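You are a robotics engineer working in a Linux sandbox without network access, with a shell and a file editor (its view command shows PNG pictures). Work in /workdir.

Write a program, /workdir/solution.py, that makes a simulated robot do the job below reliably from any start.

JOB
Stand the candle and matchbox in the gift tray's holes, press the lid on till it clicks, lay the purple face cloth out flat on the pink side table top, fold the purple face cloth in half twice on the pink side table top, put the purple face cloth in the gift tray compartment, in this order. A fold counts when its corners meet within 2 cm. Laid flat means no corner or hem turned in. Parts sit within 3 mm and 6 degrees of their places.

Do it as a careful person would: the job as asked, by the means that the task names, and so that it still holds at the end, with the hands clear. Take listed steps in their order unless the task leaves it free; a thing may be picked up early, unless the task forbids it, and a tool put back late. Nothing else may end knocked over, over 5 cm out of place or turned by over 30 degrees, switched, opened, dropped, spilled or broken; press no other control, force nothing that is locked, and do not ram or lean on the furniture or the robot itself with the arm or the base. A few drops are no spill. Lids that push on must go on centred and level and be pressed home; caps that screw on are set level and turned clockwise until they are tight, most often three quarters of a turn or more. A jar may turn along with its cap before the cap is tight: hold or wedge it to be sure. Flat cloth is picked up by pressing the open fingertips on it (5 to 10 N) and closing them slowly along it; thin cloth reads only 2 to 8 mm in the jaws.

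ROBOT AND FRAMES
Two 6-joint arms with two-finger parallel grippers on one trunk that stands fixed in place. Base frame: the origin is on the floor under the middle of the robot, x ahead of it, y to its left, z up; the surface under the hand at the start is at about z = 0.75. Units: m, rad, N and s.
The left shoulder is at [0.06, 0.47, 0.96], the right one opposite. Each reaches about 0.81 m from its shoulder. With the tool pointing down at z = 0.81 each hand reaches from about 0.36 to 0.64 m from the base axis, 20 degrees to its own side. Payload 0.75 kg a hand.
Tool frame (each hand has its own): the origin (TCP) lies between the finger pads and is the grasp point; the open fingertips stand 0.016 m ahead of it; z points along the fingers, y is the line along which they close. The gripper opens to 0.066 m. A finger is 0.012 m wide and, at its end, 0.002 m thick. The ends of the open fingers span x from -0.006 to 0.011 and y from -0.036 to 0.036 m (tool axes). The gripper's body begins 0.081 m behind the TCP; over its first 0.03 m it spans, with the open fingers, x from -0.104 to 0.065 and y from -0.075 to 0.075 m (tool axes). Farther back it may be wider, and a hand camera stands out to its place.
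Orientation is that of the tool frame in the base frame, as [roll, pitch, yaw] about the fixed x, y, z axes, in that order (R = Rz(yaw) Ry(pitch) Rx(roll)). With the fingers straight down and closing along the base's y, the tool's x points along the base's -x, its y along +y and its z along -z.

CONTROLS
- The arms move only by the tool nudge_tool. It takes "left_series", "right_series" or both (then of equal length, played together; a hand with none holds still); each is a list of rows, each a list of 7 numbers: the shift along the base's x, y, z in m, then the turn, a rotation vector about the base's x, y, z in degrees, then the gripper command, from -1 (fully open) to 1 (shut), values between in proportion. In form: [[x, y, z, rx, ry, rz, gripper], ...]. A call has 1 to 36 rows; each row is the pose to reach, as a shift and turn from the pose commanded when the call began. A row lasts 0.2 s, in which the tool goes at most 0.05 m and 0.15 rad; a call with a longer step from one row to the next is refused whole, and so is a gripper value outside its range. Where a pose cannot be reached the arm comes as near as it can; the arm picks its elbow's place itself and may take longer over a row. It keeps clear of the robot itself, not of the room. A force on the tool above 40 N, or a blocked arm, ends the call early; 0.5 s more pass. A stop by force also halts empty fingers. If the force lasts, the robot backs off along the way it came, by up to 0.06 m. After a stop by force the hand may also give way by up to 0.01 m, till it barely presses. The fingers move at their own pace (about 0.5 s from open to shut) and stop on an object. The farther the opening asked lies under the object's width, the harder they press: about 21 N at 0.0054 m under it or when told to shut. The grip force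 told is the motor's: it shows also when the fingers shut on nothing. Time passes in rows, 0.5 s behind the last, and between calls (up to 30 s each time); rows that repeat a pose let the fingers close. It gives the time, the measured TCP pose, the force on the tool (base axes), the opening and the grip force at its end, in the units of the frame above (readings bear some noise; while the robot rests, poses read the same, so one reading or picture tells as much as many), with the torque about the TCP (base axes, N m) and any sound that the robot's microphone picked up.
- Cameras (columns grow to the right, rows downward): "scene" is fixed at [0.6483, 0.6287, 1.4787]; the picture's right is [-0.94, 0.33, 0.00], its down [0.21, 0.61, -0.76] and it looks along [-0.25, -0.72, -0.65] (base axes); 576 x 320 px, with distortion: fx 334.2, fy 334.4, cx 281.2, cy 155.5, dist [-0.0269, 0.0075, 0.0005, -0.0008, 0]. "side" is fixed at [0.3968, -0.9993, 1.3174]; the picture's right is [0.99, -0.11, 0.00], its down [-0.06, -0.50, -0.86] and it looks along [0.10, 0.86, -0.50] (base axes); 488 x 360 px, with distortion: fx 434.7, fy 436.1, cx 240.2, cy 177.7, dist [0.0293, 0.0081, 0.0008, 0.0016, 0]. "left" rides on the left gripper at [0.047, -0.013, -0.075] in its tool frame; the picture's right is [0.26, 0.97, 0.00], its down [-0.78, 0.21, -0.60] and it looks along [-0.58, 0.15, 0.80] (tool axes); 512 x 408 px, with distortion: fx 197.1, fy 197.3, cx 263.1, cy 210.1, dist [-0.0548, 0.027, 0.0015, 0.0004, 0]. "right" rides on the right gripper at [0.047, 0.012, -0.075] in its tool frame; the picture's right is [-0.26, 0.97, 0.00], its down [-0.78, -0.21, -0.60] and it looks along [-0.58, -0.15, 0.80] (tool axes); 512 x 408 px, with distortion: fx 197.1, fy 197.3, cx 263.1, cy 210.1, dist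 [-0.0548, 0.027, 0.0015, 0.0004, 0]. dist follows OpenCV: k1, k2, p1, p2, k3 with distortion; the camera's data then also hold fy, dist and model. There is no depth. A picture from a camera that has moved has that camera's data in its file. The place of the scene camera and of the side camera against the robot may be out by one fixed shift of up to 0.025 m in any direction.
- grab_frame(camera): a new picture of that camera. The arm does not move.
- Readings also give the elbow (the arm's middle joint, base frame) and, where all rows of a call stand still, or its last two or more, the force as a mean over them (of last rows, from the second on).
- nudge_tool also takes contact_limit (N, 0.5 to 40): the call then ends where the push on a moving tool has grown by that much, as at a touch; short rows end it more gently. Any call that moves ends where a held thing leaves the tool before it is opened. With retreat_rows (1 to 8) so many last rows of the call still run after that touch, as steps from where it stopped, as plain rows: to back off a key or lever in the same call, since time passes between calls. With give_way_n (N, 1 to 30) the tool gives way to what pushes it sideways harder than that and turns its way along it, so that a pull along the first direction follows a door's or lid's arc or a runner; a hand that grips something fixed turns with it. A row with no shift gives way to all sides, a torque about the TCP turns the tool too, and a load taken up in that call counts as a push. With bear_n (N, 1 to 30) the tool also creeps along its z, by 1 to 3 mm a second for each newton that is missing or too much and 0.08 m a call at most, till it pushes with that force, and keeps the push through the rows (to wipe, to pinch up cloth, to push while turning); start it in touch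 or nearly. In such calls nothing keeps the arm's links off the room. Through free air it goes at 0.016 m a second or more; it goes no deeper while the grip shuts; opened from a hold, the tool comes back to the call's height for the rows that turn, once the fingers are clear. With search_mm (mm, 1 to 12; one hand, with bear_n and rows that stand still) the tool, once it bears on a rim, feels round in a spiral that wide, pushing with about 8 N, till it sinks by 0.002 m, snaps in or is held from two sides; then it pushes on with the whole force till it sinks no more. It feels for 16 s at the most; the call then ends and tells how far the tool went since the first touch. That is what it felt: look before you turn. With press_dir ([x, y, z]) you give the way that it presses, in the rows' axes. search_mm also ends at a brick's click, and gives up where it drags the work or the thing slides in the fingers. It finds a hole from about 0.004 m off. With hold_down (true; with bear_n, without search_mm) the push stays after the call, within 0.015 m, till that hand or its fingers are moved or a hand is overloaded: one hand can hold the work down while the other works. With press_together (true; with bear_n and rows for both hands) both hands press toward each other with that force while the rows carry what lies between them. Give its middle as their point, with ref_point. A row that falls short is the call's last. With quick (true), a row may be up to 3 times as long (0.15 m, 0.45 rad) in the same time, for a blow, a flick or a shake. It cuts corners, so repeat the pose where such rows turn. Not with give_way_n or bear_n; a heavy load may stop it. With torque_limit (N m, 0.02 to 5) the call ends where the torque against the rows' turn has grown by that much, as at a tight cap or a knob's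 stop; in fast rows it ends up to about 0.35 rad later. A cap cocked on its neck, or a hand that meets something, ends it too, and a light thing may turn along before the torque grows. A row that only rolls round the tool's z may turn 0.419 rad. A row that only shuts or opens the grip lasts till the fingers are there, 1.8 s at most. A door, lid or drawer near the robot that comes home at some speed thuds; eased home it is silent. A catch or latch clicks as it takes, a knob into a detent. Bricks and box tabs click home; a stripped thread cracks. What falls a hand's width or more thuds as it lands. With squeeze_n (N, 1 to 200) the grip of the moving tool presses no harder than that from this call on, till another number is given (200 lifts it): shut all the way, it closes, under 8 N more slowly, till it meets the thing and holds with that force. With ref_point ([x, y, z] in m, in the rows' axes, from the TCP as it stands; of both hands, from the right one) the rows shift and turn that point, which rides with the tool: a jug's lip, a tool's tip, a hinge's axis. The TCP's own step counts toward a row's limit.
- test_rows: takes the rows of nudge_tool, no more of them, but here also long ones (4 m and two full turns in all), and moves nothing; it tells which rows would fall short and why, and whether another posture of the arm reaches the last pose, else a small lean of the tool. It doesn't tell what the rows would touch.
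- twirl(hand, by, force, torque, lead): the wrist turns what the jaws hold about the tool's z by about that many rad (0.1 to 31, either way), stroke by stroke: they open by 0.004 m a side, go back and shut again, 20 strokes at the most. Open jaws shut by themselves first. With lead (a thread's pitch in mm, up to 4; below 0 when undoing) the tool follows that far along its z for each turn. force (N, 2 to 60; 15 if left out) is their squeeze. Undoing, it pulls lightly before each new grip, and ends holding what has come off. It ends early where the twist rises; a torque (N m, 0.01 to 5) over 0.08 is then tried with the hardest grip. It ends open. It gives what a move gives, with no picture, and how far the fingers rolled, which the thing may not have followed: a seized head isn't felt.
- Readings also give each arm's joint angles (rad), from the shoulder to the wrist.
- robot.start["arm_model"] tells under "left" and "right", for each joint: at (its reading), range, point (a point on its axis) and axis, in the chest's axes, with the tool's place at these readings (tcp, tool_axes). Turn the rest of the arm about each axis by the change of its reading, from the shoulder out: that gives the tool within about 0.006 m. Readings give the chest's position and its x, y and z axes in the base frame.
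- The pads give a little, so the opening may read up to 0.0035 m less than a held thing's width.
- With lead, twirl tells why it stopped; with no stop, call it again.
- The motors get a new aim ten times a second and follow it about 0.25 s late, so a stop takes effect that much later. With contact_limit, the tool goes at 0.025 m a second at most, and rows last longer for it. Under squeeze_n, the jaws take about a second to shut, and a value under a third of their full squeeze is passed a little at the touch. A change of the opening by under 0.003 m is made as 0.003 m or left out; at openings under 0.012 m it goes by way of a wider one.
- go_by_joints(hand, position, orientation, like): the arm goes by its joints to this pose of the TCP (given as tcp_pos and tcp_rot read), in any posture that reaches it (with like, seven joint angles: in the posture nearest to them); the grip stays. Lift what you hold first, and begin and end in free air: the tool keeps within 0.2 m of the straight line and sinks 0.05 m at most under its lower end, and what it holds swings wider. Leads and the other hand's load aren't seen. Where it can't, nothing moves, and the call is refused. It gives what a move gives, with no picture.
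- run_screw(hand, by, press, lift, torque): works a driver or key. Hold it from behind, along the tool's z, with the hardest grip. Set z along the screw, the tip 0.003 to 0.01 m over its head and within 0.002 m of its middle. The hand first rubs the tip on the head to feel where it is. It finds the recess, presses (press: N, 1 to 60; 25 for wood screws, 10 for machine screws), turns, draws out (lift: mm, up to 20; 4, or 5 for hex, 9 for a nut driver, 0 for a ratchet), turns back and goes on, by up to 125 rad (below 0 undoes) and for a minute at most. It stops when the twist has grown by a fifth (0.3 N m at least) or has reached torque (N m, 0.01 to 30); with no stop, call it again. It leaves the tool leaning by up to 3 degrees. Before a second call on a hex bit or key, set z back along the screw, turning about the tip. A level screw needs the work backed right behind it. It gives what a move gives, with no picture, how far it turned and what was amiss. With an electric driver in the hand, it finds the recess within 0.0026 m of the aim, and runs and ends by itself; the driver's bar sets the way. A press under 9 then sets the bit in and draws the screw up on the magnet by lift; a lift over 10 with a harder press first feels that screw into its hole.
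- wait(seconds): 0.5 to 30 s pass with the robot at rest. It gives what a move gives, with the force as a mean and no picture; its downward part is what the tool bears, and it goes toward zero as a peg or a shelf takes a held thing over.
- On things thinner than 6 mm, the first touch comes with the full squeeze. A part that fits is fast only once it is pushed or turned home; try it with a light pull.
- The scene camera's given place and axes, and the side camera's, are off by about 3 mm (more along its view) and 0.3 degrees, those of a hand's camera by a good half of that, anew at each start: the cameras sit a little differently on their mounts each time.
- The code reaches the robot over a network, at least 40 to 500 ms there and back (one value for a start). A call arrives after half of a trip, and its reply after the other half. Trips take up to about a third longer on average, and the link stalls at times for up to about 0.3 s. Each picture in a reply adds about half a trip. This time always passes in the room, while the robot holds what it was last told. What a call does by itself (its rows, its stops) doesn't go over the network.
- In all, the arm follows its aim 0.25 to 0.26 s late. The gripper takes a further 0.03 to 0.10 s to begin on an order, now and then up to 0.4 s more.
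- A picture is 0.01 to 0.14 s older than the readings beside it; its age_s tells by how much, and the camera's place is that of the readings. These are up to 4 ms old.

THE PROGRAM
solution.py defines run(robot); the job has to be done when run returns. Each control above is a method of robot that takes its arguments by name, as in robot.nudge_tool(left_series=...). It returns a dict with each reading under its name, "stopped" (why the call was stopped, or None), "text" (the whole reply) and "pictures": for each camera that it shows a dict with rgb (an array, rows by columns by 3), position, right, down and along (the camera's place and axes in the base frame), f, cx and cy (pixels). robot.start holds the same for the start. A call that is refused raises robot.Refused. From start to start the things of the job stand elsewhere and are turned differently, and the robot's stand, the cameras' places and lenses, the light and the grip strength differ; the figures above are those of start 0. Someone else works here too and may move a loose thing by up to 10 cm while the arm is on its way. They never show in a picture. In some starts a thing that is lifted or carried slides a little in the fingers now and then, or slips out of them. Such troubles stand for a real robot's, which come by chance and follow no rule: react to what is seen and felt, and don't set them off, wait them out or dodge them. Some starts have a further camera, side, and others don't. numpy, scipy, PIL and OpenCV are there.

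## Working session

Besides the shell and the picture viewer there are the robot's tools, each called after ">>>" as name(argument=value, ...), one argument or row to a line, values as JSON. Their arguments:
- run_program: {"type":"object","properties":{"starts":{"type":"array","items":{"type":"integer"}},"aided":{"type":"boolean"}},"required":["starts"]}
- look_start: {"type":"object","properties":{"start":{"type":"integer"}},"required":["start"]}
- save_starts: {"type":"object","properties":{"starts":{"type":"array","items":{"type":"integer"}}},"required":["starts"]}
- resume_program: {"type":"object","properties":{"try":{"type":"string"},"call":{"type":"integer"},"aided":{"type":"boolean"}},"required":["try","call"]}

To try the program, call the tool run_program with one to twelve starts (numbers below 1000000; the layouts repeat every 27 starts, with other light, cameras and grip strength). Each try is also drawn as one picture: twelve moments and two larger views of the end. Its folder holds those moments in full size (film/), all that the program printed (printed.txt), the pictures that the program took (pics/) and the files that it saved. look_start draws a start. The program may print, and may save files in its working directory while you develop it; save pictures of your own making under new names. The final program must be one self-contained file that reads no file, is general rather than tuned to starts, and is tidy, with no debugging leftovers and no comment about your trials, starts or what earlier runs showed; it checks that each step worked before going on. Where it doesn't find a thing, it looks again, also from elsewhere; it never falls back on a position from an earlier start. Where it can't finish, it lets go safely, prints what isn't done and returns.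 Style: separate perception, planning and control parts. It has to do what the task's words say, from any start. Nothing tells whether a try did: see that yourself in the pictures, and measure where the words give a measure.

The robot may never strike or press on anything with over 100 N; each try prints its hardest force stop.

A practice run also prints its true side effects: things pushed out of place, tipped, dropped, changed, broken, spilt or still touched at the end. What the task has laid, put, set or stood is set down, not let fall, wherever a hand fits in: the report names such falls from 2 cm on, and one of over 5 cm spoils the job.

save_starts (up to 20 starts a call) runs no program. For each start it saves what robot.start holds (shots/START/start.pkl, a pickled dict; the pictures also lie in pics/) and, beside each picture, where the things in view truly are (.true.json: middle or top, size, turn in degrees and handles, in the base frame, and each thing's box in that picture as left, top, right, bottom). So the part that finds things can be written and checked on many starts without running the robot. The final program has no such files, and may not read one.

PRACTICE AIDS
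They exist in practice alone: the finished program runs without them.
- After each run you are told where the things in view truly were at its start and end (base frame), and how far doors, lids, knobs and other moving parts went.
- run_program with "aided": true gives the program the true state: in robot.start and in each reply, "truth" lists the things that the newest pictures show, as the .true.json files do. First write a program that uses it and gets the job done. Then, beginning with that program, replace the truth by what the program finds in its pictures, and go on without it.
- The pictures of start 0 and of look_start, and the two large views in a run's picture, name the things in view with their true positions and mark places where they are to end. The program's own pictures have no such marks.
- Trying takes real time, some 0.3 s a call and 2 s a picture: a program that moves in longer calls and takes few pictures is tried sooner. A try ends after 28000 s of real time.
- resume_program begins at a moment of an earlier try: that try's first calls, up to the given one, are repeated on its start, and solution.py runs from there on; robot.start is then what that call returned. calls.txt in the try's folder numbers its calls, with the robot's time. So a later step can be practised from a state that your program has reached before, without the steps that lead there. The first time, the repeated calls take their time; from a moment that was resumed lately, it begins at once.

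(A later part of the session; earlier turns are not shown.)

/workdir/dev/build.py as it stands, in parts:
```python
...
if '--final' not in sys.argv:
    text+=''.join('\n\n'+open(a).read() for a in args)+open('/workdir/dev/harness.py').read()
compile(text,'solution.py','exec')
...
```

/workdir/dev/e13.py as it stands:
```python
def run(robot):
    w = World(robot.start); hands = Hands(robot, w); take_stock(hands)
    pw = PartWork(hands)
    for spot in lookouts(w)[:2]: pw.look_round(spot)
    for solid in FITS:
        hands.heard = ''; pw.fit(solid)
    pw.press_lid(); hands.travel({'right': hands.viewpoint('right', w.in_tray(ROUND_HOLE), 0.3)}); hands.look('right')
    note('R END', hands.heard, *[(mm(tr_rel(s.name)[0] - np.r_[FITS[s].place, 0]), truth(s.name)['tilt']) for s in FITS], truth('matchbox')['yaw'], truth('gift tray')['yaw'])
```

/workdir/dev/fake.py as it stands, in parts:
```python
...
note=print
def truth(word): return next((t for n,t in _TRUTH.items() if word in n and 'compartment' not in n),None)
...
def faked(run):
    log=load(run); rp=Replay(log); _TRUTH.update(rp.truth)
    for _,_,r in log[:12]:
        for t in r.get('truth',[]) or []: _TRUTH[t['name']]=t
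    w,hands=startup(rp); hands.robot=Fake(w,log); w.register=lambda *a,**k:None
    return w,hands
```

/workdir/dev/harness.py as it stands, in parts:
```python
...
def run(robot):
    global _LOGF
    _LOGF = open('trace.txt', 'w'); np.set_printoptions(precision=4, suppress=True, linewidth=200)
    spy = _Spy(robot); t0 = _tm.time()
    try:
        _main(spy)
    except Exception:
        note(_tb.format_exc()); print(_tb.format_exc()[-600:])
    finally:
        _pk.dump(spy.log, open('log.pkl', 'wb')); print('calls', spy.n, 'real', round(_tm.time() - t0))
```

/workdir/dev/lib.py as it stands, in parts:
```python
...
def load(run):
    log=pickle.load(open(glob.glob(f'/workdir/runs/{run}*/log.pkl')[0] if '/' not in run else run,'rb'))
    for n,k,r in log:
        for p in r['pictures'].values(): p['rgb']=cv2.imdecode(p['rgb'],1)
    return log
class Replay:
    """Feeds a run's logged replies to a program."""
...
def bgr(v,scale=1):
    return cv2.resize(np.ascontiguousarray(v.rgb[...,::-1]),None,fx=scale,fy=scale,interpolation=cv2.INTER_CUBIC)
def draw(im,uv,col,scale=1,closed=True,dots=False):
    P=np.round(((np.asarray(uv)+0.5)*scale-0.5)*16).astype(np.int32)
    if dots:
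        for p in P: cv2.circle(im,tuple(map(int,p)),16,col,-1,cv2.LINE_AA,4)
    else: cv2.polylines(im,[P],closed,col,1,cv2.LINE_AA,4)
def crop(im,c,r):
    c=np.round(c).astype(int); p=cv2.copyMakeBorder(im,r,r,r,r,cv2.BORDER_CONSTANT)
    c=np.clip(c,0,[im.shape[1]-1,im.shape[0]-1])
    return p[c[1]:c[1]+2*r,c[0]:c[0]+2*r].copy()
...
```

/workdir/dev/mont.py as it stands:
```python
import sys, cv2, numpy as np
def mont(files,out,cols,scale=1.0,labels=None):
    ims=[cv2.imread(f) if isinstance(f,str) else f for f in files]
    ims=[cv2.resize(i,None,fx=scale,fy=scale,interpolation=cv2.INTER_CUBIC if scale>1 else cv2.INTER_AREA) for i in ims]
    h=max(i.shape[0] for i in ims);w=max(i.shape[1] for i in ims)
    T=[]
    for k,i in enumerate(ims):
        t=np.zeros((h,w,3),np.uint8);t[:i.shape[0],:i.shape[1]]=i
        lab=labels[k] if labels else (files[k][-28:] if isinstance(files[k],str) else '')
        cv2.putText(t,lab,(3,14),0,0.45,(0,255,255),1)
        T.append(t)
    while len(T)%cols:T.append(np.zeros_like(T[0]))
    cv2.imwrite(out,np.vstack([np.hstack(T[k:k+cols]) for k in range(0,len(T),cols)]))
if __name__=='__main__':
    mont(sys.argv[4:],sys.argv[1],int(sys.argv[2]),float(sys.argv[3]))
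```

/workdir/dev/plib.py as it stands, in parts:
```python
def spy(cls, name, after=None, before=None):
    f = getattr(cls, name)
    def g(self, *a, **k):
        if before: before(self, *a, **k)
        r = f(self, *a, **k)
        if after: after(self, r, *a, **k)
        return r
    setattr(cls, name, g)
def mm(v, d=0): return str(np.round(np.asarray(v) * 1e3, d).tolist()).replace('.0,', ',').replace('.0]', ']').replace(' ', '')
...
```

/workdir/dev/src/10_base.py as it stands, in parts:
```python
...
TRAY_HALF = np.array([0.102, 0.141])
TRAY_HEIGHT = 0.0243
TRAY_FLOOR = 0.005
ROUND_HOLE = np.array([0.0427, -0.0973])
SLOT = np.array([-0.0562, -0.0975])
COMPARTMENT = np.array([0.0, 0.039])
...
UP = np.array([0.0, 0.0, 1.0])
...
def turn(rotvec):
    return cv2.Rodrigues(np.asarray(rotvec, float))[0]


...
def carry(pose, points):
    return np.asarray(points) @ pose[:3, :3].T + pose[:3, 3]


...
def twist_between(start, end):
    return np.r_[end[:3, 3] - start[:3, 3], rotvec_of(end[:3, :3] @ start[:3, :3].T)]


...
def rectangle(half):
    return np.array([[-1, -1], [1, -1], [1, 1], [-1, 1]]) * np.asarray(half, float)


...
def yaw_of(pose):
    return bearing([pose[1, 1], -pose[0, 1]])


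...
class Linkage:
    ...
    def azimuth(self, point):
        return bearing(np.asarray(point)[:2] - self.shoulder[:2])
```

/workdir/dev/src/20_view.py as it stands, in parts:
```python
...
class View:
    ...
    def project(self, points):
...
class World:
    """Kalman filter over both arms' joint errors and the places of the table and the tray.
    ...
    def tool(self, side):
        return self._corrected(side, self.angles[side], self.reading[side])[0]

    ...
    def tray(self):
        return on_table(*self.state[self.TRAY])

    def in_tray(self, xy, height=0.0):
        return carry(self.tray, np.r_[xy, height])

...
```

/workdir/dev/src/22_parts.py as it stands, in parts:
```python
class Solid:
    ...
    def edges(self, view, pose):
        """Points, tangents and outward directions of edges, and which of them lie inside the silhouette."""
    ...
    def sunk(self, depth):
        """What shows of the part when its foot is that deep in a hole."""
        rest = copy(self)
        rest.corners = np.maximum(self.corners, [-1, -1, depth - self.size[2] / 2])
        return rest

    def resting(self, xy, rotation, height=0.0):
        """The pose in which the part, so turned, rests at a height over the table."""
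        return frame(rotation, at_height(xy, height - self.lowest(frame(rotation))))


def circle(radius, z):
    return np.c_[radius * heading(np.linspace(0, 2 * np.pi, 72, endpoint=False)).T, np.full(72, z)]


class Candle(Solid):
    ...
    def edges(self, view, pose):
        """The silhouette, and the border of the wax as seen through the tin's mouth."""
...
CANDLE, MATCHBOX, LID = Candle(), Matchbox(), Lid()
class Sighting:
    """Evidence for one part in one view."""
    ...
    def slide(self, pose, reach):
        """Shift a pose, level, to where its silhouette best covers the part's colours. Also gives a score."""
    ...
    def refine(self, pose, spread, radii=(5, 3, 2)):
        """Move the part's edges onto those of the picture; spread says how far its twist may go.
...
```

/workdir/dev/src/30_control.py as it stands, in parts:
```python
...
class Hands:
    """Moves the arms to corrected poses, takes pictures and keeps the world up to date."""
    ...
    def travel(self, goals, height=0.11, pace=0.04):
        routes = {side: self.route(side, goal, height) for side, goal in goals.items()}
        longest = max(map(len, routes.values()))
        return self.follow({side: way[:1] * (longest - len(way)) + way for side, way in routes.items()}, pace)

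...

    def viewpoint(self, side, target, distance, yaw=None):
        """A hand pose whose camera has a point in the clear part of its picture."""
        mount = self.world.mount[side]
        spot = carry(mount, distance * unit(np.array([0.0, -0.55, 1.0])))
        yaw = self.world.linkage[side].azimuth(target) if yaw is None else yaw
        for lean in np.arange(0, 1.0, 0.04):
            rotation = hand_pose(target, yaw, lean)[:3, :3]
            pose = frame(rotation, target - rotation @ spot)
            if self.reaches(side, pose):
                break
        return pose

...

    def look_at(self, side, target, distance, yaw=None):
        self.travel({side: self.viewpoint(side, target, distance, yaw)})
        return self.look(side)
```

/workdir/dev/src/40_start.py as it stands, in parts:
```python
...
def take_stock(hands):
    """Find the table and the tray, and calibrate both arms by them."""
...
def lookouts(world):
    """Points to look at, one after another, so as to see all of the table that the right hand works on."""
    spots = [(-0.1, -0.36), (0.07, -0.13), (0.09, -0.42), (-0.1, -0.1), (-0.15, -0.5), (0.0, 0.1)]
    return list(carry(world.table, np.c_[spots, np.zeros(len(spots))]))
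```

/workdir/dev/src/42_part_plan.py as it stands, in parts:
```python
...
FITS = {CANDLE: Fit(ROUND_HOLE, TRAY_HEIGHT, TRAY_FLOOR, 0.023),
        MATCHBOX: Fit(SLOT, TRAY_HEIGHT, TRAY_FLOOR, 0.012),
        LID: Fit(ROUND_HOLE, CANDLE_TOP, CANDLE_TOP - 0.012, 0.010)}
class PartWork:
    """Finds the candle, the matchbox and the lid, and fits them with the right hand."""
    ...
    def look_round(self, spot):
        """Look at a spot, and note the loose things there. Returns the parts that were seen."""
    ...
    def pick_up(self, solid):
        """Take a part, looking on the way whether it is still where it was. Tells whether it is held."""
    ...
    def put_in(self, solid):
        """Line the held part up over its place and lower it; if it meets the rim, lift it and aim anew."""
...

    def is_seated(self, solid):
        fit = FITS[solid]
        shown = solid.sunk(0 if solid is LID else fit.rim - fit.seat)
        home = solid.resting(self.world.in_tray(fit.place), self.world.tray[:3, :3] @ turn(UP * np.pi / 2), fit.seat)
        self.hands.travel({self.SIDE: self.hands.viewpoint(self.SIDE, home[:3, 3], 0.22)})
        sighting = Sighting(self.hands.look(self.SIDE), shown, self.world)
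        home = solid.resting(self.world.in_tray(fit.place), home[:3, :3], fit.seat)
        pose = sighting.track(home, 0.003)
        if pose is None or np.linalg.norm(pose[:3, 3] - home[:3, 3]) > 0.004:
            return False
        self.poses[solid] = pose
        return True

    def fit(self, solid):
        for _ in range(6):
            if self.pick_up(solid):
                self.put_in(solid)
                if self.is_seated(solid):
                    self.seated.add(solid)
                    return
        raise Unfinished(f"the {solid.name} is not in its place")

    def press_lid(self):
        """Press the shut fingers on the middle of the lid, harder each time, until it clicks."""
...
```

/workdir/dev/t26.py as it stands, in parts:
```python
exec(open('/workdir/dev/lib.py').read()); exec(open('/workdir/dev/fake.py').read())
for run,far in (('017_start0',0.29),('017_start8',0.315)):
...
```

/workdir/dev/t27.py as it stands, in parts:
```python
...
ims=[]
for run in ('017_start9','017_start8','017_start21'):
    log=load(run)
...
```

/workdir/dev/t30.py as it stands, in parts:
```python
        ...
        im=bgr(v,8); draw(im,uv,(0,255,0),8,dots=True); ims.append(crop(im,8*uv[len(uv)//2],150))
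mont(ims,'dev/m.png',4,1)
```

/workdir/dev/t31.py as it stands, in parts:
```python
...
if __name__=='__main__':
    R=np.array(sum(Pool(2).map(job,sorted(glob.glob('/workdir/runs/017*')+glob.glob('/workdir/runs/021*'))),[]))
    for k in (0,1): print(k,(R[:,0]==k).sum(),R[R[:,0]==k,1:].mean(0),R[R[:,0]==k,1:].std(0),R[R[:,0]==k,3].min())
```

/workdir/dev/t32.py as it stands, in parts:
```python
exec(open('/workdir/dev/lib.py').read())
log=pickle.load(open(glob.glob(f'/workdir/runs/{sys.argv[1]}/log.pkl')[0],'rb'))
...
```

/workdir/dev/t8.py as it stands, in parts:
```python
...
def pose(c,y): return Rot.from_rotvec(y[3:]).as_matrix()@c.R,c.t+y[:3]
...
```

```bash
cd /workdir; cat > dev/t33.py <<'EOF'
"""t33.py RUNS... : replays the part steps and draws the tracks of a kind"""
exec(open('/workdir/dev/lib.py').read())
kind=sys.argv[1]; ims=[]; tr=Sighting.track
def t2(self,pose,*a,**k):
    import inspect
    r=tr(self,pose,*a,**k); caller=inspect.stack()[1].function
    if caller==kind and self.solid.name in sys.argv[2]:
        v=self.view; im=bgr(v,2.5); m=cv2.resize(self.votes,None,fx=2.5,fy=2.5,interpolation=cv2.INTER_NEAREST)
        im2=np.uint8(np.dstack([127+120*m]*3)); q,_=self.slide(pose,a[0]); q,_=self.refine(q,[0.005,0.005,1e-4,1e-4,1e-4,0.1],(6,4,3,2))
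        for i in (im,im2):
            draw(i,v.project(self.solid.edges(v,pose)[0]),(0,255,0),2.5,dots=True); draw(i,v.project(self.solid.edges(v,q if r is None else r)[0]),(0,0,255),2.5,dots=True)
            ims.append(crop(i,2.5*v.project(pose[:3,3]),int(sys.argv[3])))
        print(np.round(self.last,2),twist_between(pose,q if r is None else r)*1e3, r is not None)
    return r
Sighting.track=t2
for run in sys.argv[4:]:
    log=load(run); rp=Replay(log); w=World(rp.start); hands=Hands(rp,w)
    try:
        take_stock(hands); pw=PartWork(hands)
        for spot in lookouts(w)[:2]: pw.look_round(spot)
        for so in FITS: pw.fit(so)
    except Exception as e: print(repr(e))
mont(ims[:24],'dev/m.png',8 if int(sys.argv[3])<130 else 4,1)
EOF
python3 dev/t33.py is_seated candle 110 023_start1 023_start9 023_start22 023_start18; grep -hE '^(R |FOOT)' runs/023*/trace.txt | uniq | tr '\n' '|' | cut -c1-1500
```

```text
[0.83 0.29] [  -0.09   -1.97    0.01   -0.     -0.   -232.83] False
Unfinished('the candle was not found standing on the table')
[0.81 0.35] [  0.73  -1.39   0.01  -0.    -0.   -89.64] False
Unfinished('the candle was not found standing on the table')
[0.8  0.34] [ 0.39 -1.76  0.01  0.   -0.   75.5 ] False
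Unfinished('the candle was not found standing on the table')
[0.8  0.34] [  0.63  -1.62   0.01  -0.    -0.   -94.48] False
Unfinished('the candle was not found standing on the table')
R pick_up candle True call 27 [134,232,26] 0 149.0|FOOT 22.9 [4.3,2.7]|FOOT 23.2 [3.1,2.1]|FOOT 18.7 [4.9,0.5]|FOOT 5.7 [2.8,-0.6]|R put_in candle None call 64 [0,-2,31] 0 136.0|R is_seated candle False call 66 [0,-2,31] 0 136.0|R pick_up candle True call 21 [161,190,27] 0 8.0|FOOT 22.7 [1.3,2.9]|FOOT 17.3 [2,-2.3]|FOOT 4.7 [2.4,-1.9]|R put_in candle None call 46 [-1,-2,31] 0 -1.0|R is_seated candle False call 48 [-1,-2,31] 0 -1.0|R pick_up candle True call 21 [119,134,26] 0 -25.0|FOOT 14.7 [0.8,-1.7]|FOOT 5.2 [2.1,-1.3]|R put_in candle None call 36 [-1,-1,31] 0 -33.0|R is_seated candle False call 38 [-1,-1,31] 0 -33.0|R pick_up candle True call 25 [116,122,28] 0 -130.0|FOOT 15.5 [1.5,-0.9]|FOOT 6.5 [2.3,-0.6]|R put_in candle None call 36 [0,-1,31] 0 -135.0|R is_seated candle False call 38 [0,-1,31] 0 -135.0|
```

View /workdir/dev/m.png

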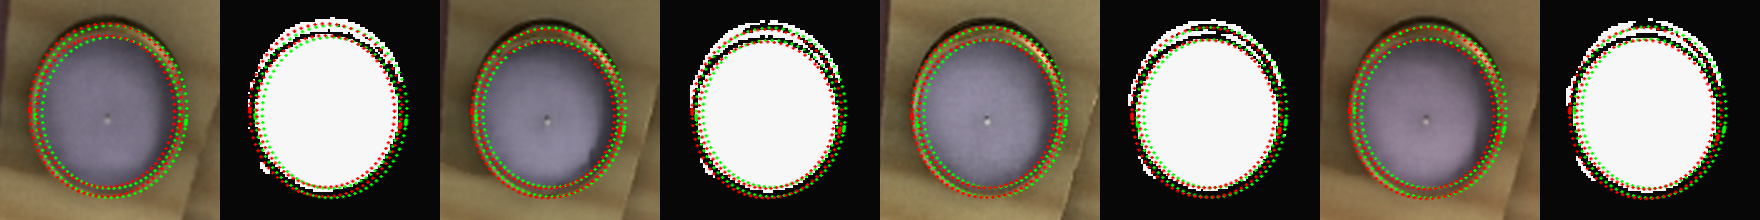

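```bash
cd /workdir; cat > dev/t34.py <<'EOF'
exec(open('/workdir/dev/lib.py').read())
acc=[]
xs=np.arange(0.11,-0.11,-0.00025); ys=np.arange(-0.045,-0.15,-0.00025); X,Y=np.meshgrid(xs,ys)
for d in sorted(glob.glob('runs/02[23]*')+glob.glob('runs/021*')):
    log=load(f'/workdir/{d}/log.pkl'); rp=Replay(log); w=World(rp.start); hands=Hands(rp,w); V=[]
    hv=w.hand_view; w.hand_view=lambda *a:(V.append(hv(*a)),V[-1])[1]
    take_stock(hands); v=V[-1]
    uv=v.project(carry(w.tray,np.dstack([X,Y,0*X+TRAY_HEIGHT]))).astype(np.float32)
    acc.append(cv2.remap(np.ascontiguousarray(v.rgb[...,::-1]),uv[...,0],uv[...,1],cv2.INTER_CUBIC).astype(float))
im=np.uint8(np.clip(np.mean(acc,0)*1.3,0,255)); im=cv2.resize(im,None,fx=2,fy=2)
f=lambda p:np.c_[(0.11-p[:,0])/0.00025,(-0.045-p[:,1])/0.00025]
draw(im,f(circle(0.029,0)[:,:2]+ROUND_HOLE),(0,255,0),2); draw(im,f(rectangle([0.0085,0.0275])+SLOT),(0,255,0),2); draw(im,f(rectangle(TRAY_HALF)),(0,255,0),2); draw(im,f(rectangle([0.095,0.095])+COMPARTMENT),(0,255,0),2)
cv2.imwrite('dev/m.png',im)
g=np.mean(acc,0).sum(2)
def edges(p,c): 
    d=np.abs(gaussian_filter1d(p,2,order=1)); k=np.flatnonzero((d==maximum_filter1d(d,15))&(d>1.5)); return [(round(c[i]*1e3,1),round(d[i],1)) for i in k]
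r=np.argmin(abs(ys+0.098)); print('x',edges(g[r-6:r+6].mean(0),xs))
for x in (0.0427,-0.056): c=np.argmin(abs(xs-x)); print('y',edges(g[:,c-6:c+6].mean(1),ys))
EOF
python3 dev/t34.py
```

```text
x [(np.float64(105.5), np.float64(2.0)), (np.float64(101.5), np.float64(5.4)), (np.float64(93.7), np.float64(2.8)), (np.float64(77.0), np.float64(4.0)), (np.float64(70.7), np.float64(10.8)), (np.float64(66.2), np.float64(2.9)), (np.float64(62.5), np.float64(1.9)), (np.float64(56.7), np.float64(1.8)), (np.float64(52.0), np.float64(2.3)), (np.float64(47.5), np.float64(2.3)), (np.float64(36.0), np.float64(2.2)), (np.float64(29.0), np.float64(2.1)), (np.float64(23.2), np.float64(1.6)), (np.float64(13.2), np.float64(22.7)), (np.float64(-5.5), np.float64(3.2)), (np.float64(-16.3), np.float64(1.8)), (np.float64(-22.5), np.float64(1.8)), (np.float64(-28.3), np.float64(3.2)), (np.float64(-43.8), np.float64(2.9)), (np.float64(-48.3), np.float64(26.4)), (np.float64(-63.8), np.float64(23.9)), (np.float64(-72.8), np.float64(1.5)), (np.float64(-84.8), np.float64(4.6)), (np.float64(-98.0), np.float64(2.4)), (np.float64(-101.5), np.float64(6.2)), (np.float64(-105.8), np.float64(2.6))]
y [(np.float64(-57.5), np.float64(6.1)), (np.float64(-69.5), np.float64(16.2)), (np.float64(-76.8), np.float64(3.1)), (np.float64(-89.3), np.float64(3.3)), (np.float64(-127.8), np.float64(10.4)), (np.float64(-141.0), np.float64(14.6)), (np.float64(-149.0), np.float64(1.6))]
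y [(np.float64(-57.0), np.float64(6.4)), (np.float64(-71.0), np.float64(22.1)), (np.float64(-78.0), np.float64(3.9)), (np.float64(-126.5), np.float64(30.0)), (np.float64(-141.0), np.float64(22.3)), (np.float64(-148.8), np.float64(2.1))]
```

View /workdir/dev/m.png

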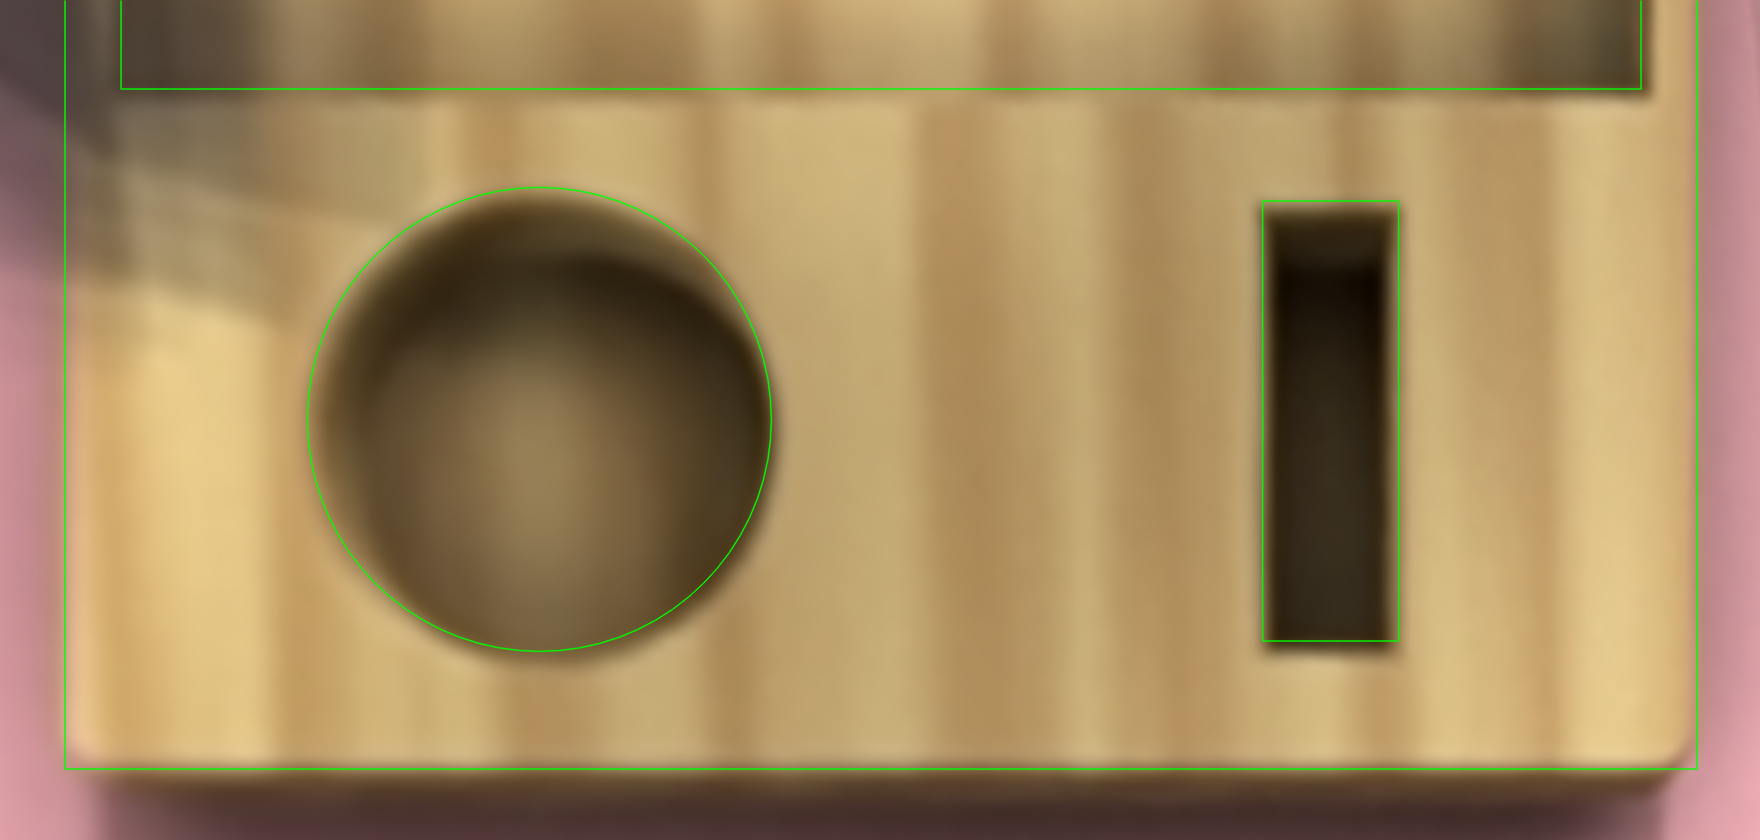

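```bash
cd /workdir; sed -i 's/^ROUND_HOLE = .*/ROUND_HOLE = np.array([0.0421, -0.0986])/; s/^SLOT = .*/SLOT = np.array([-0.0561, -0.0987])/' dev/src/10_base.py; python3 - <<'EOF'
p='dev/src/42_part_plan.py'; s=open(p).read()
a=s.index("    def is_seated(self, solid):"); b=s.index("    def fit(self")
s=s[:a]+'''    def home(self, solid):
        fit = FITS[solid]
        return solid.resting(self.world.in_tray(fit.place), self.world.tray[:3, :3] @ turn(UP * np.pi / 2), fit.seat)

    def is_seated(self, solid):
        shown = solid.sunk(0 if solid is LID else TRAY_HEIGHT - TRAY_FLOOR)
        view = self.hands.look_at(self.SIDE, self.home(solid)[:3, 3], 0.22, lean=0.3)
        pose, score = Sighting(view, shown, self.world).slide(self.home(solid), 0.008)
        self.dev = score, pose[:3, 3] - self.home(solid)[:3, 3]
        return score > 0.4 and np.linalg.norm(pose[:3, 3] - self.home(solid)[:3, 3]) < 0.004

'''+s[b:]
s=s.replace("                    self.seated.add(solid)\n","                    self.seated.add(solid)\n                    self.poses[solid] = self.home(solid)\n")
open(p,'w').write(s)
p='dev/src/30_control.py'; s=open(p).read()
s=s.replace('''    def viewpoint(self, side, target, distance, yaw=None):''','''    def viewpoint(self, side, target, distance, lean=0.0):''')
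s=s.replace('''        yaw = self.world.linkage[side].azimuth(target) if yaw is None else yaw
        for lean in np.arange(0, 1.0, 0.04):
''','''        yaw = self.world.linkage[side].azimuth(target)
        for lean in np.arange(lean, 1.0, 0.04):
''')
s=s.replace('''    def look_at(self, side, target, distance, yaw=None):
        self.travel({side: self.viewpoint(side, target, distance, yaw)})''','''    def look_at(self, side, target, distance, lean=0.0):
        self.travel({side: self.viewpoint(side, target, distance, lean)})''')
open(p,'w').write(s)
p='dev/plib.py'; s=open(p).read()
s+="spy(PartWork, 'is_seated', lambda s, r, solid: note('R seen', round(s.dev[0], 2), mm(s.dev[1], 1)))\n"
open(p,'w').write(s)
p='dev/harness.py'; s=open(p).read()
s=s.replace("print(_tb.format_exc()[-600:])","print(_tb.format_exc().strip().split(chr(10))[-1])")
open(p,'w').write(s)
EOF
cat > dev/t35.py <<'EOF'
exec(open('/workdir/dev/lib.py').read()); exec(open('/workdir/dev/fake.py').read())
w,hands=faked('017_start9'); pw=PartWork(hands)
for so in FITS:
    t=truth(so.name); pw.poses[so]=so.resting(t['centre'][:2],turn(UP*np.radians(t['yaw'])))
Sighting.track=lambda s,p,*a:p
pw.find=lambda so:pw.poses[so]
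for so,wd in ((CANDLE,0.055),(MATCHBOX,0.014),(LID,0.056)):
    hands.robot.width=wd; print(pw.pick_up(so),hands.robot.n); pw.put_in(so); print(pw.is_seated(so),hands.robot.n,hands.robot.short, np.degrees(yaw_of(w.tool('right'))))
try: pw.press_lid()
except Unfinished as e: print(e)
EOF
python3 dev/t35.py && python3 dev/build.py dev/plib.py dev/e13.py
```

```text
calibrate True
orient True [ 0.53 -0.06 -0.    0.41 -0.18 -0.  ] {'name': 'wooden gift tray', 'centre': [0.412, -0.18, 0.762], 'size': [0.282, 0.204, 0.024], 'yaw': -90.0, 'tilt': 0, 'foot_top_z': [0.75, 0.774]}
[ 0.53 -0.06  0.    0.41 -0.18 -0.  ]
True 16
False 33 [] 26.17082098566744
True 47
False 64 [] 32.90806153310848
True 80
False 219 [] 25.44467161154433
the lid did not click
1865 lines
```

>>> run_program(
  starts=[1,9,22,18],
  aided=true,
)

```text
start 1: the program ran to its end; ended at 125 s after 94 calls; force stops 0; side effects: none; picture: runs/024_start1/film.png
truly, at the start (base frame, m): lavender tin candle middle [0.589, -0.046, 0.776], turned 149.0 degrees; teal matchbox middle [0.445, -0.405, 0.768], turned -145.0 degrees; gold tin lid middle [0.367, -0.4, 0.758], turned 74.0 degrees; purple face cloth middle [0.598, -0.505, 0.77], its own corners [[0.608, -0.43, 0.754], [0.541, -0.504, 0.753], [0.6, -0.647, 0.753], [0.687, -0.429, 0.754]], 34% lying open; pink side table top top [0.533, -0.058, 0.75], turned -90.0 degrees; gift tray compartment top [0.412, -0.141, 0.755], turned -90.0 degrees; pink glass bead middle [0.444, 0.567, 0.757], turned -50.0 degrees; curled wax shaving middle [0.415, 0.586, 0.751], turned 45.0 degrees; curled wax shaving middle [0.405, 0.567, 0.751], turned 0.0 degrees; curled wax shaving middle [0.421, 0.58, 0.751], turned 47.0 degrees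; curled wax shaving middle [0.419, 0.566, 0.751], turned 38.0 degrees; curled wax shaving middle [0.413, 0.597, 0.751], turned 50.0 degrees; curled wax shaving middle [0.388, 0.568, 0.751], turned 105.0 degrees; curled wax shaving middle [0.377, 0.579, 0.751], turned -2.0 degrees; curled wax shaving middle [0.379, 0.568, 0.751], turned 81.0 degrees; green resin bow middle [0.444, 0.593, 0.752], turned -110.0 degrees
truly, at the end (base frame, m): lavender tin candle middle [0.451, -0.278, 0.781], turned 137.0 degrees; teal matchbox middle [0.353, -0.277, 0.773], turned -91.0 degrees; gold tin lid middle [0.451, -0.278, 0.802], turned 88.0 degrees; purple face cloth middle [0.598, -0.505, 0.77], its own corners [[0.608, -0.43, 0.754], [0.541, -0.504, 0.753], [0.6, -0.647, 0.753], [0.687, -0.429, 0.754]], 34% lying open; pink side table top top [0.533, -0.058, 0.75], turned -90.0 degrees; gift tray compartment top [0.41, -0.14, 0.755], turned -90.0 degrees; wooden gift tray middle [0.41, -0.179, 0.762], turned -90.0 degrees; toy frog middle [0.702, 0.053, 0.814], turned -104.0 degrees; toy mouse middle [0.708, 0.104, 0.803], turned -104.0 degrees; toy owl middle [0.762, 0.051, 0.846], turned -104.0 degrees; toy duck middle [0.71, 0.138, 0.792], turned -98.0 degrees; toy crab middle [0.698, 0.176, 0.797], turned -98.0 degrees; toy pig middle [0.761, 0.099, 0.847], turned -104.0 degrees; clear display stand middle [0.734, 0.126, 0.783], turned -90.0 degrees; toy lamb middle [0.698, 0.212, 0.796], turned -98.0 degrees; toy chick middle [0.762, 0.148, 0.847], turned -104.0 degrees
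calls 94 real 121

start 9: the program ran to its end; ended at 156 s after 106 calls; force stops 0; side effects: none; picture: runs/024_start9/film.png
truly, at the start (base frame, m): lavender tin candle middle [0.572, -0.156, 0.776], turned -130.0 degrees; teal matchbox middle [0.58, -0.246, 0.768], turned -173.0 degrees; gold tin lid middle [0.628, -0.32, 0.758], turned -125.0 degrees; purple face cloth middle [0.522, -0.507, 0.772], its own corners [[0.511, -0.437, 0.754], [0.475, -0.531, 0.753], [0.571, -0.641, 0.753], [0.578, -0.413, 0.754]], 33% lying open; pink side table top top [0.533, -0.058, 0.75], turned -90.0 degrees; gift tray compartment top [0.412, -0.141, 0.755], turned -90.0 degrees; wooden gift tray middle [0.412, -0.18, 0.762], turned -90.0 degrees
truly, at the end (base frame, m): lavender tin candle middle [0.458, -0.276, 0.781], turned -135.0 degrees; teal matchbox middle [0.36, -0.276, 0.773], turned -90.0 degrees; gold tin lid middle [0.458, -0.276, 0.803], turned -113.0 degrees; purple face cloth middle [0.522, -0.507, 0.772], its own corners [[0.511, -0.437, 0.754], [0.475, -0.531, 0.753], [0.571, -0.641, 0.753], [0.578, -0.413, 0.754]], 33% lying open; pink side table top top [0.533, -0.058, 0.75], turned -90.0 degrees; gift tray compartment top [0.416, -0.138, 0.755], turned -90.0 degrees; wooden gift tray middle [0.416, -0.177, 0.762], turned -90.0 degrees; toy frog middle [0.702, 0.053, 0.814], turned -104.0 degrees; toy mouse middle [0.708, 0.104, 0.803], turned -104.0 degrees; toy duck middle [0.71, 0.138, 0.792], turned -98.0 degrees; toy owl middle [0.762, 0.051, 0.846], turned -104.0 degrees; toy crab middle [0.698, 0.176, 0.797], turned -98.0 degrees; toy pig middle [0.761, 0.099, 0.847], turned -104.0 degrees; clear display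 stand middle [0.734, 0.126, 0.783], turned -90.0 degrees; toy lamb middle [0.698, 0.212, 0.796], turned -98.0 degrees; toy chick middle [0.762, 0.148, 0.847], turned -104.0 degrees
calls 106 real 139

start 22: the program ran to its end; ended at 63 s after 47 calls; force stops 0; side effects: none; picture: runs/024_start22/film.png
truly, at the start (base frame, m): lavender tin candle middle [0.574, -0.143, 0.776], turned -25.0 degrees; teal matchbox middle [0.619, -0.243, 0.768], turned 100.0 degrees; gold tin lid middle [0.396, -0.371, 0.758], turned -178.0 degrees; purple face cloth middle [0.537, -0.473, 0.771], its own corners [[0.537, -0.395, 0.753], [0.484, -0.482, 0.753], [0.572, -0.611, 0.753], [0.607, -0.388, 0.754]], 33% lying open; pink side table top top [0.533, -0.058, 0.75], turned -90.0 degrees; gift tray compartment top [0.412, -0.141, 0.755], turned -90.0 degrees; wooden gift tray middle [0.412, -0.18, 0.762], turned -90.0 degrees; toy frog middle [0.702, 0.053, 0.814], turned -104.0 degrees; toy mouse middle [0.708, 0.104, 0.803], turned -104.0 degrees; toy crab middle [0.698, 0.176, 0.797], turned -98.0 degrees; toy duck middle [0.71, 0.138, 0.792], turned -98.0 degrees; toy owl middle [0.762, 0.051, 0.846], turned -104.0 degrees
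truly, at the end (base frame, m): lavender tin candle middle [0.454, -0.279, 0.781], turned -33.0 degrees; teal matchbox middle [0.619, -0.243, 0.768], turned 100.0 degrees; gold tin lid middle [0.396, -0.371, 0.758], turned -178.0 degrees; purple face cloth middle [0.537, -0.473, 0.771], its own corners [[0.537, -0.395, 0.753], [0.484, -0.482, 0.753], [0.572, -0.611, 0.753], [0.607, -0.388, 0.754]], 33% lying open; pink side table top top [0.533, -0.058, 0.75], turned -90.0 degrees; gift tray compartment top [0.412, -0.141, 0.755], turned -90.0 degrees; wooden gift tray middle [0.412, -0.18, 0.762], turned -90.0 degrees; toy frog middle [0.702, 0.053, 0.814], turned -104.0 degrees; toy owl middle [0.762, 0.051, 0.846], turned -104.0 degrees; toy mouse middle [0.708, 0.104, 0.803], turned -104.0 degrees; toy pig middle [0.761, 0.099, 0.847], turned -104.0 degrees; toy duck middle [0.71, 0.138, 0.792], turned -98.0 degrees; toy crab middle [0.698, 0.176, 0.797], turned -98.0 degrees; toy chick middle [0.762, 0.148, 0.847], turned -104.0 degrees; clear display stand middle [0.734, 0.126, 0.783], turned -90.0 degrees; toy lamb middle [0.698, 0.212, 0.796], turned -98.0 degrees
<run_path>.Unfinished: the candle was not found standing on the table
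calls 47 real 55

start 18: the program ran to its end; ended at 185 s after 113 calls; force stops 0; side effects: none; picture: runs/024_start18/film.png
truly, at the start (base frame, m): lavender tin candle middle [0.615, -0.088, 0.776], turned 7.0 degrees; teal matchbox middle [0.627, -0.298, 0.768], turned 114.0 degrees; gold tin lid middle [0.604, -0.207, 0.758], turned 0.0 degrees; purple face cloth middle [0.515, -0.473, 0.771], its own corners [[0.521, -0.395, 0.753], [0.464, -0.477, 0.753], [0.53, -0.614, 0.753], [0.598, -0.395, 0.754]], 34% lying open; pink side table top top [0.533, -0.058, 0.75], turned -90.0 degrees; gift tray compartment top [0.412, -0.141, 0.755], turned -90.0 degrees; curled wax shaving middle [0.402, 0.618, 0.751], turned 21.0 degrees; curled wax shaving middle [0.41, 0.611, 0.751], turned 33.0 degrees; curled wax shaving middle [0.378, 0.615, 0.751], turned 53.0 degrees; curled wax shaving middle [0.413, 0.597, 0.751], turned 50.0 degrees; candle tin middle [0.337, 0.639, 0.763], turned -90.0 degrees; curled wax shaving middle [0.415, 0.586, 0.751], turned 45.0 degrees; curled wax shaving middle [0.409, 0.63, 0.751], turned 43.0 degrees; curled wax shaving middle [0.374, 0.627, 0.751], turned 78.0 degrees; curled wax shaving middle [0.377, 0.579, 0.751], turned -2.0 degrees; curled wax shaving middle [0.424, 0.619, 0.751], turned 107.0 degrees
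truly, at the end (base frame, m): lavender tin candle middle [0.459, -0.275, 0.781], turned -1.0 degrees; teal matchbox middle [0.361, -0.276, 0.782], turned -89.0 degrees; gold tin lid middle [0.604, -0.207, 0.758], turned 0.0 degrees; purple face cloth middle [0.515, -0.473, 0.771], its own corners [[0.521, -0.395, 0.753], [0.464, -0.477, 0.753], [0.53, -0.614, 0.753], [0.598, -0.395, 0.754]], 34% lying open; pink side table top top [0.533, -0.058, 0.75], turned -90.0 degrees; gift tray compartment top [0.416, -0.137, 0.755], turned -90.0 degrees; wooden gift tray middle [0.416, -0.176, 0.762], turned -90.0 degrees; toy frog middle [0.702, 0.053, 0.814], turned -104.0 degrees; toy mouse middle [0.708, 0.104, 0.803], turned -104.0 degrees; toy owl middle [0.762, 0.051, 0.846], turned -104.0 degrees; toy duck middle [0.71, 0.138, 0.792], turned -98.0 degrees; toy crab middle [0.698, 0.176, 0.797], turned -98.0 degrees; toy pig middle [0.761, 0.099, 0.847], turned -104.0 degrees; clear display stand middle [0.734, 0.126, 0.783], turned -90.0 degrees; toy lamb middle [0.698, 0.212, 0.796], turned -98.0 degrees; toy chick middle [0.762, 0.148, 0.847], turned -104.0 degrees
<run_path>.Unfinished: the matchbox was not found standing on the table
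calls 113 real 167
```

```bash
cd /workdir; cat > dev/pr.sh <<'EOF'
for d in runs/$1_start$2*; do echo "== $d"; grep -hE "^(R |FOOT|GRASP$3)|heard|STOP" $d/trace.txt | uniq | sed -E 's/^  (#[0-9]+).*(bear_n.: [0-9]+).*(heard.*)/\1 \2 \3/; s/^  (#[0-9]+).*(STOP.{60}).*/\1 \2/; s/^R //; s/ call / #/; s/FOOT /F/; s/ gap [0-9.]+//' | tr '\n' '|' | sed 's/|GRASP/\nGRASP/g'; echo; done
EOF
sh dev/pr.sh 024; sed -n '/GRASP matchbox/,$p' runs/024_start18/trace.txt | grep -E 'TRACK|FOOT|bear' | uniq | cut -c1-190 | head -24; python3 dev/t33.py check_hold matchbox 190 024_start18 >/dev/null
```

```text
== runs/024_start1
GRASP candle lean 0.48 yaw 38 room 0.045|pick_up candle True #22 [135,234,26] 0 149.0|F16.4 [-0.1,0.4]|F4.3 [0.1,0.4]|put_in candle None #33 [-0,-0,31] 0 136.0|is_seated candle True #35 [-0,-0,31] 0 136.0|seen 0.65 [-1.7,-1.3,0]
GRASP matchbox lean 0.00 yaw 33 room 0.037|pick_up matchbox True #46 [92,-127,18] 0 -145.0|F16.7 [0.1,-0.1]|F5.6 [0.3,-0.1]|put_in matchbox None #56 [0,1,23] 0 -91.0|is_seated matchbox True #58 [0,1,23] 0 -91.0|seen 0.88 [-0.6,-1.3,0]
GRASP lid lean 0.00 yaw 12 room 0.041|pick_up lid True #70 [-83,-122,9] 0 74.0|F49.0 [0.3,-0.5]|F42.8 [1,-0]|put_in lid None #82 [-1,-1,53] 0 88.0|is_seated lid True #84 [-1,-1,53] 0 88.0|seen 0.94 [0.2,-1,0]|#91 bear_n': 18 heard: snap|END snap ('[-1,-0,31]', 0) ('[-1,1,23]', 0) ('[-1,-0,52]', 0) -91.0 -90.0|
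== runs/024_start18
GRASP candle lean 0.48 yaw 35 room 0.058|pick_up candle True #22 [161,190,26] 0 7.0|F16.6 [1.9,0.8]|F4.4 [0.4,1.3]|put_in candle None #35 [-1,-0,31] 0 -1.0|is_seated candle True #37 [-1,-0,31] 0 -1.0|seen 0.68 [-1,-0.2,0]
GRASP matchbox lean 0.30 yaw -66 room 0.056|pick_up matchbox True #49 [271,-22,18] 0 114.0|F16.7 [1.6,-4.8]|F8.3 [-0.2,-5.8]|put_in matchbox None #65 [1,-1,32] 23 -89.0|is_seated matchbox False #67 [1,-1,32] 23 -89.0|seen 0.81 [3.8,-1.9,0]
GRASP matchbox lean 0.72 yaw 104 room 0.107|pick_up matchbox False #80 [1,-1,32] 23 -89.0
GRASP matchbox lean 0.33 yaw 44 room 0.096|pick_up matchbox False #99 [1,-1,32] 23 -89.0|    hands.heard = ''; pw.fit(solid)|
== runs/024_start22
GRASP candle lean 0.15 yaw 31 room 0.036|pick_up candle True #19 [120,138,26] 0 -25.0|F14.8 [0.3,-1.4]|F5.5 [1.3,-0.5]|put_in candle None #31 [-0,-0,31] 0 -33.0|is_seated candle False #33 [-0,-0,31] 0 -33.0|seen 0.66 [-4.5,-1.9,0]|    hands.heard = ''; pw.fit(solid)|
== runs/024_start9
GRASP candle lean 0.09 yaw 31 room 0.035|pick_up candle True #21 [118,122,26] 0 -130.0|F17.0 [1.7,-0.5]|F6.9 [2.1,-0.2]|put_in candle None #33 [1,1,31] 0 -135.0|is_seated candle True #35 [1,1,31] 0 -135.0|seen 0.69 [-0.8,-1.2,0]
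GRASP matchbox lean 0.00 yaw 7 room 0.047|pick_up matchbox True #47 [223,33,18] 0 -174.0|F15.2 [0.5,-0.9]|F8.0 [0.9,-0.6]|put_in matchbox None #62 [0,1,23] 0 -90.0|is_seated matchbox True #64 [0,1,23] 0 -90.0|seen 0.91 [-0.9,-0.3,0]
GRASP lid lean 0.03 yaw 15 room 0.073|pick_up lid True #80 [173,-42,8] 0 -125.0|F49.5 [1.1,1]|F43.8 [1.6,1.3]|put_in lid None #92 [-0,1,53] 0 -114.0|is_seated lid True #94 [-0,1,53] 0 -114.0|seen 0.93 [0,-0,0]|  #101 t148.1 r n1 [ 6.5  2.9 17.3] g1.00 -> [0.4565, -0.2759, 0.8298] F[-0.1, 0.0, -2.5] w0.0 23.6   heard: snap|END snap ('[-0,-0,31]', 0) ('[0,-0,23]', 0) ('[-0,-0,53]', 0) -90.0 -90.0|
TRACK matchbox score 0.81 share 0.85 tray 0.93 ('[1.1,1.4,-0,-0,0,-6.8]', 'est-true', '[-0.1,0.9,0.5]', 'tilt', 0.0, 0)
TRACK matchbox score 0.77 share 0.70 tray 1.00 ('[1.3,-0,-0,-0,0,-0.6]', 'est-true', '[0.8,0.4,0.5]', 'tilt', 0.0, 0)
TRACK matchbox score 0.68 share 0.66 tray 1.00 ('[0,-0.2,-0,-0,0,-4.5]', 'est-true', '[0.8,0.2,0.5]', 'tilt', 0.0, 0)
TRACK matchbox score 0.53 share 0.69 tray 1.00 ('[-1.6,-0.9,-0,-0,0,-10.2]', 'est-true', '[0.9,-0.1,0.5]', 'tilt', 0.0, 0)
TRACK matchbox score 0.62 share 0.56 tray 0.73 ('[-1.5,-4.5,2.1,4.6,2.3,0.1]', 'est-true', '[-0.9,-5.3,4]', 'tilt', 0.8, 1)
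TRACK matchbox score 0.41 share 0.68 tray 0.68 ('[-0.5,-3.2,2.2,-2.6,-15.4,-8.7]', 'est-true', '[-0.9,-7.9,5.6]', 'tilt', 0.8, 1)
FOOT 16.7 [1.6,-4.8]
  #63 t94.0 r n5 [0. 0. 0.] g1.00 -> [0.3543, -0.2746, 0.7919] F[1.8, 0.9, 4.2] w0.014 18.6 {'bear_n': 5, 'press_dir': [0, 0, -1]}  
FOOT 8.3 [-0.2,-5.8]
TRACK lid score 0.86 share 0.99 tray 1.00 ('[-0.3,-1.3,-0,-0,0,0]', 'est-true', '[6,3.3,-0]', 'tilt', 0.0, 0)
TRACK lid score 0.92 share 0.97 tray 1.00 ('[0.7,-0,-0,0,0,0]', 'est-true', '[0.1,-2.2,-0]', 'tilt', 0.0, 0)
TRACK lid score 0.64 share 0.93 tray 1.00 ('[0.6,0.7,-0,-0,0,-0]', 'est-true', '[3.6,4,-0]', 'tilt', 0.0, 0)
TRACK matchbox score 0.66 share 0.08 tray 1.00 None
TRACK lid score 0.57 share 0.98 tray 0.99 ('[1.4,-0.1,-0,0,0,0]', 'est-true', '[1.5,-1.2,-0]', 'tilt', 0.0, 0)
TRACK matchbox score 0.57 share 0.53 tray 0.99 ('[1.5,0.8,-0,0,-0,-64.7]', 'est-true', '[-59.4,460.4,-13.5]', 'tilt', 0.0, 23)
TRACK matchbox score 0.12 share 0.41 tray 0.99 None
TRACK lid score 0.87 share 0.80 tray 1.00 ('[2.5,-0.2,-0,0,0,0]', 'est-true', '[1.6,-2.3,-0]', 'tilt', 0.0, 0)
TRACK matchbox score 0.59 share 0.46 tray 1.00 ('[-0.2,-3.1,-0,-0,0,40.9]', 'est-true', '[-7,385.2,-13.5]', 'tilt', 0.0, 23)
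TRACK matchbox score 0.61 share 0.46 tray 1.00 ('[5,-6.8,-0,-0,0,10.6]', 'est-true', '[-2.2,378.4,-13.5]', 'tilt', 0.0, 23)
TRACK matchbox score 0.62 share 0.48 tray 1.00 ('[-0.9,-0.7,-0,0,0,-5.4]', 'est-true', '[-3.2,377.8,-13.5]', 'tilt', 0.0, 23)
TRACK matchbox score 0.60 share 0.48 tray 1.00 ('[-0.6,-0.3,-0,-0,0,10.9]', 'est-true', '[-3.9,377.5,-13.5]', 'tilt', 0.0, 23)
TRACK matchbox score 0.59 share 0.21 tray 1.00 None
TRACK lid score 0.86 share 0.88 tray 0.99 ('[2.1,1.8,-0,-0,0,0]', 'est-true', '[1.6,0.1,-0]', 'tilt', 0.0, 0)
TRACK lid score 0.93 share 0.95 tray 1.00 ('[0.4,-0.1,-0,0,0,0]', 'est-true', '[0.1,-2.1,-0]', 'tilt', 0.0, 0)
```

View /workdir/dev/m.png

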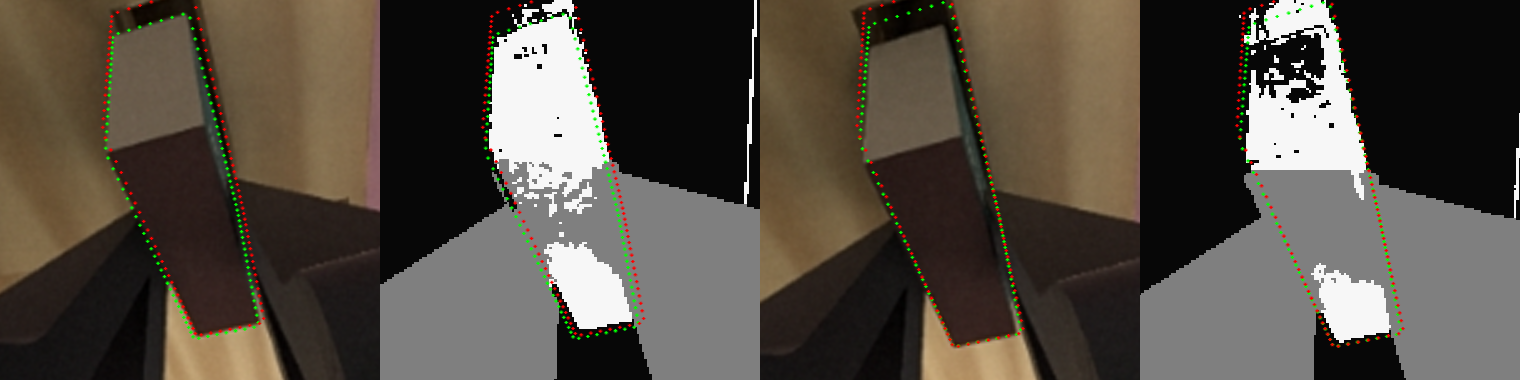

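```bash
cd /workdir; cat > dev/t36.py <<'EOF'
exec(open('/workdir/dev/lib.py').read())
ims=[]
for run in sys.argv[2:]:
    log=load(run); wd=0; L=[]
    for i,(n,k,r) in enumerate(log):
        wd=r.get('right_width',wd)
        if n=='grab_frame' and abs(wd-float(sys.argv[1]))<0.0006 and 'right' in r['pictures']:
            L.append(cv2.resize(np.ascontiguousarray(r['pictures']['right']['rgb'][40:300,130:330,::-1]),None,fx=1.5,fy=1.5,interpolation=cv2.INTER_CUBIC))
    ims+=[L[0],L[-1]]
mont(ims,'dev/m.png',6,1)
EOF
python3 dev/t36.py 0.014 024_start1 024_start9 024_start18; cp dev/m.png dev/m2.png; python3 dev/t36.py 0.0562 024_start1 024_start9;  python3 -c "
import sys; sys.path.insert(0,'dev')
from mont import mont
mont(['dev/m2.png','dev/m.png'],'dev/m.png',1,1)"
```

```text
Traceback (most recent call last):
  File "/workdir/dev/t36.py", line 9, in <module>
    ims+=[L[0],L[-1]]
          ~^^^
IndexError: list index out of range
```

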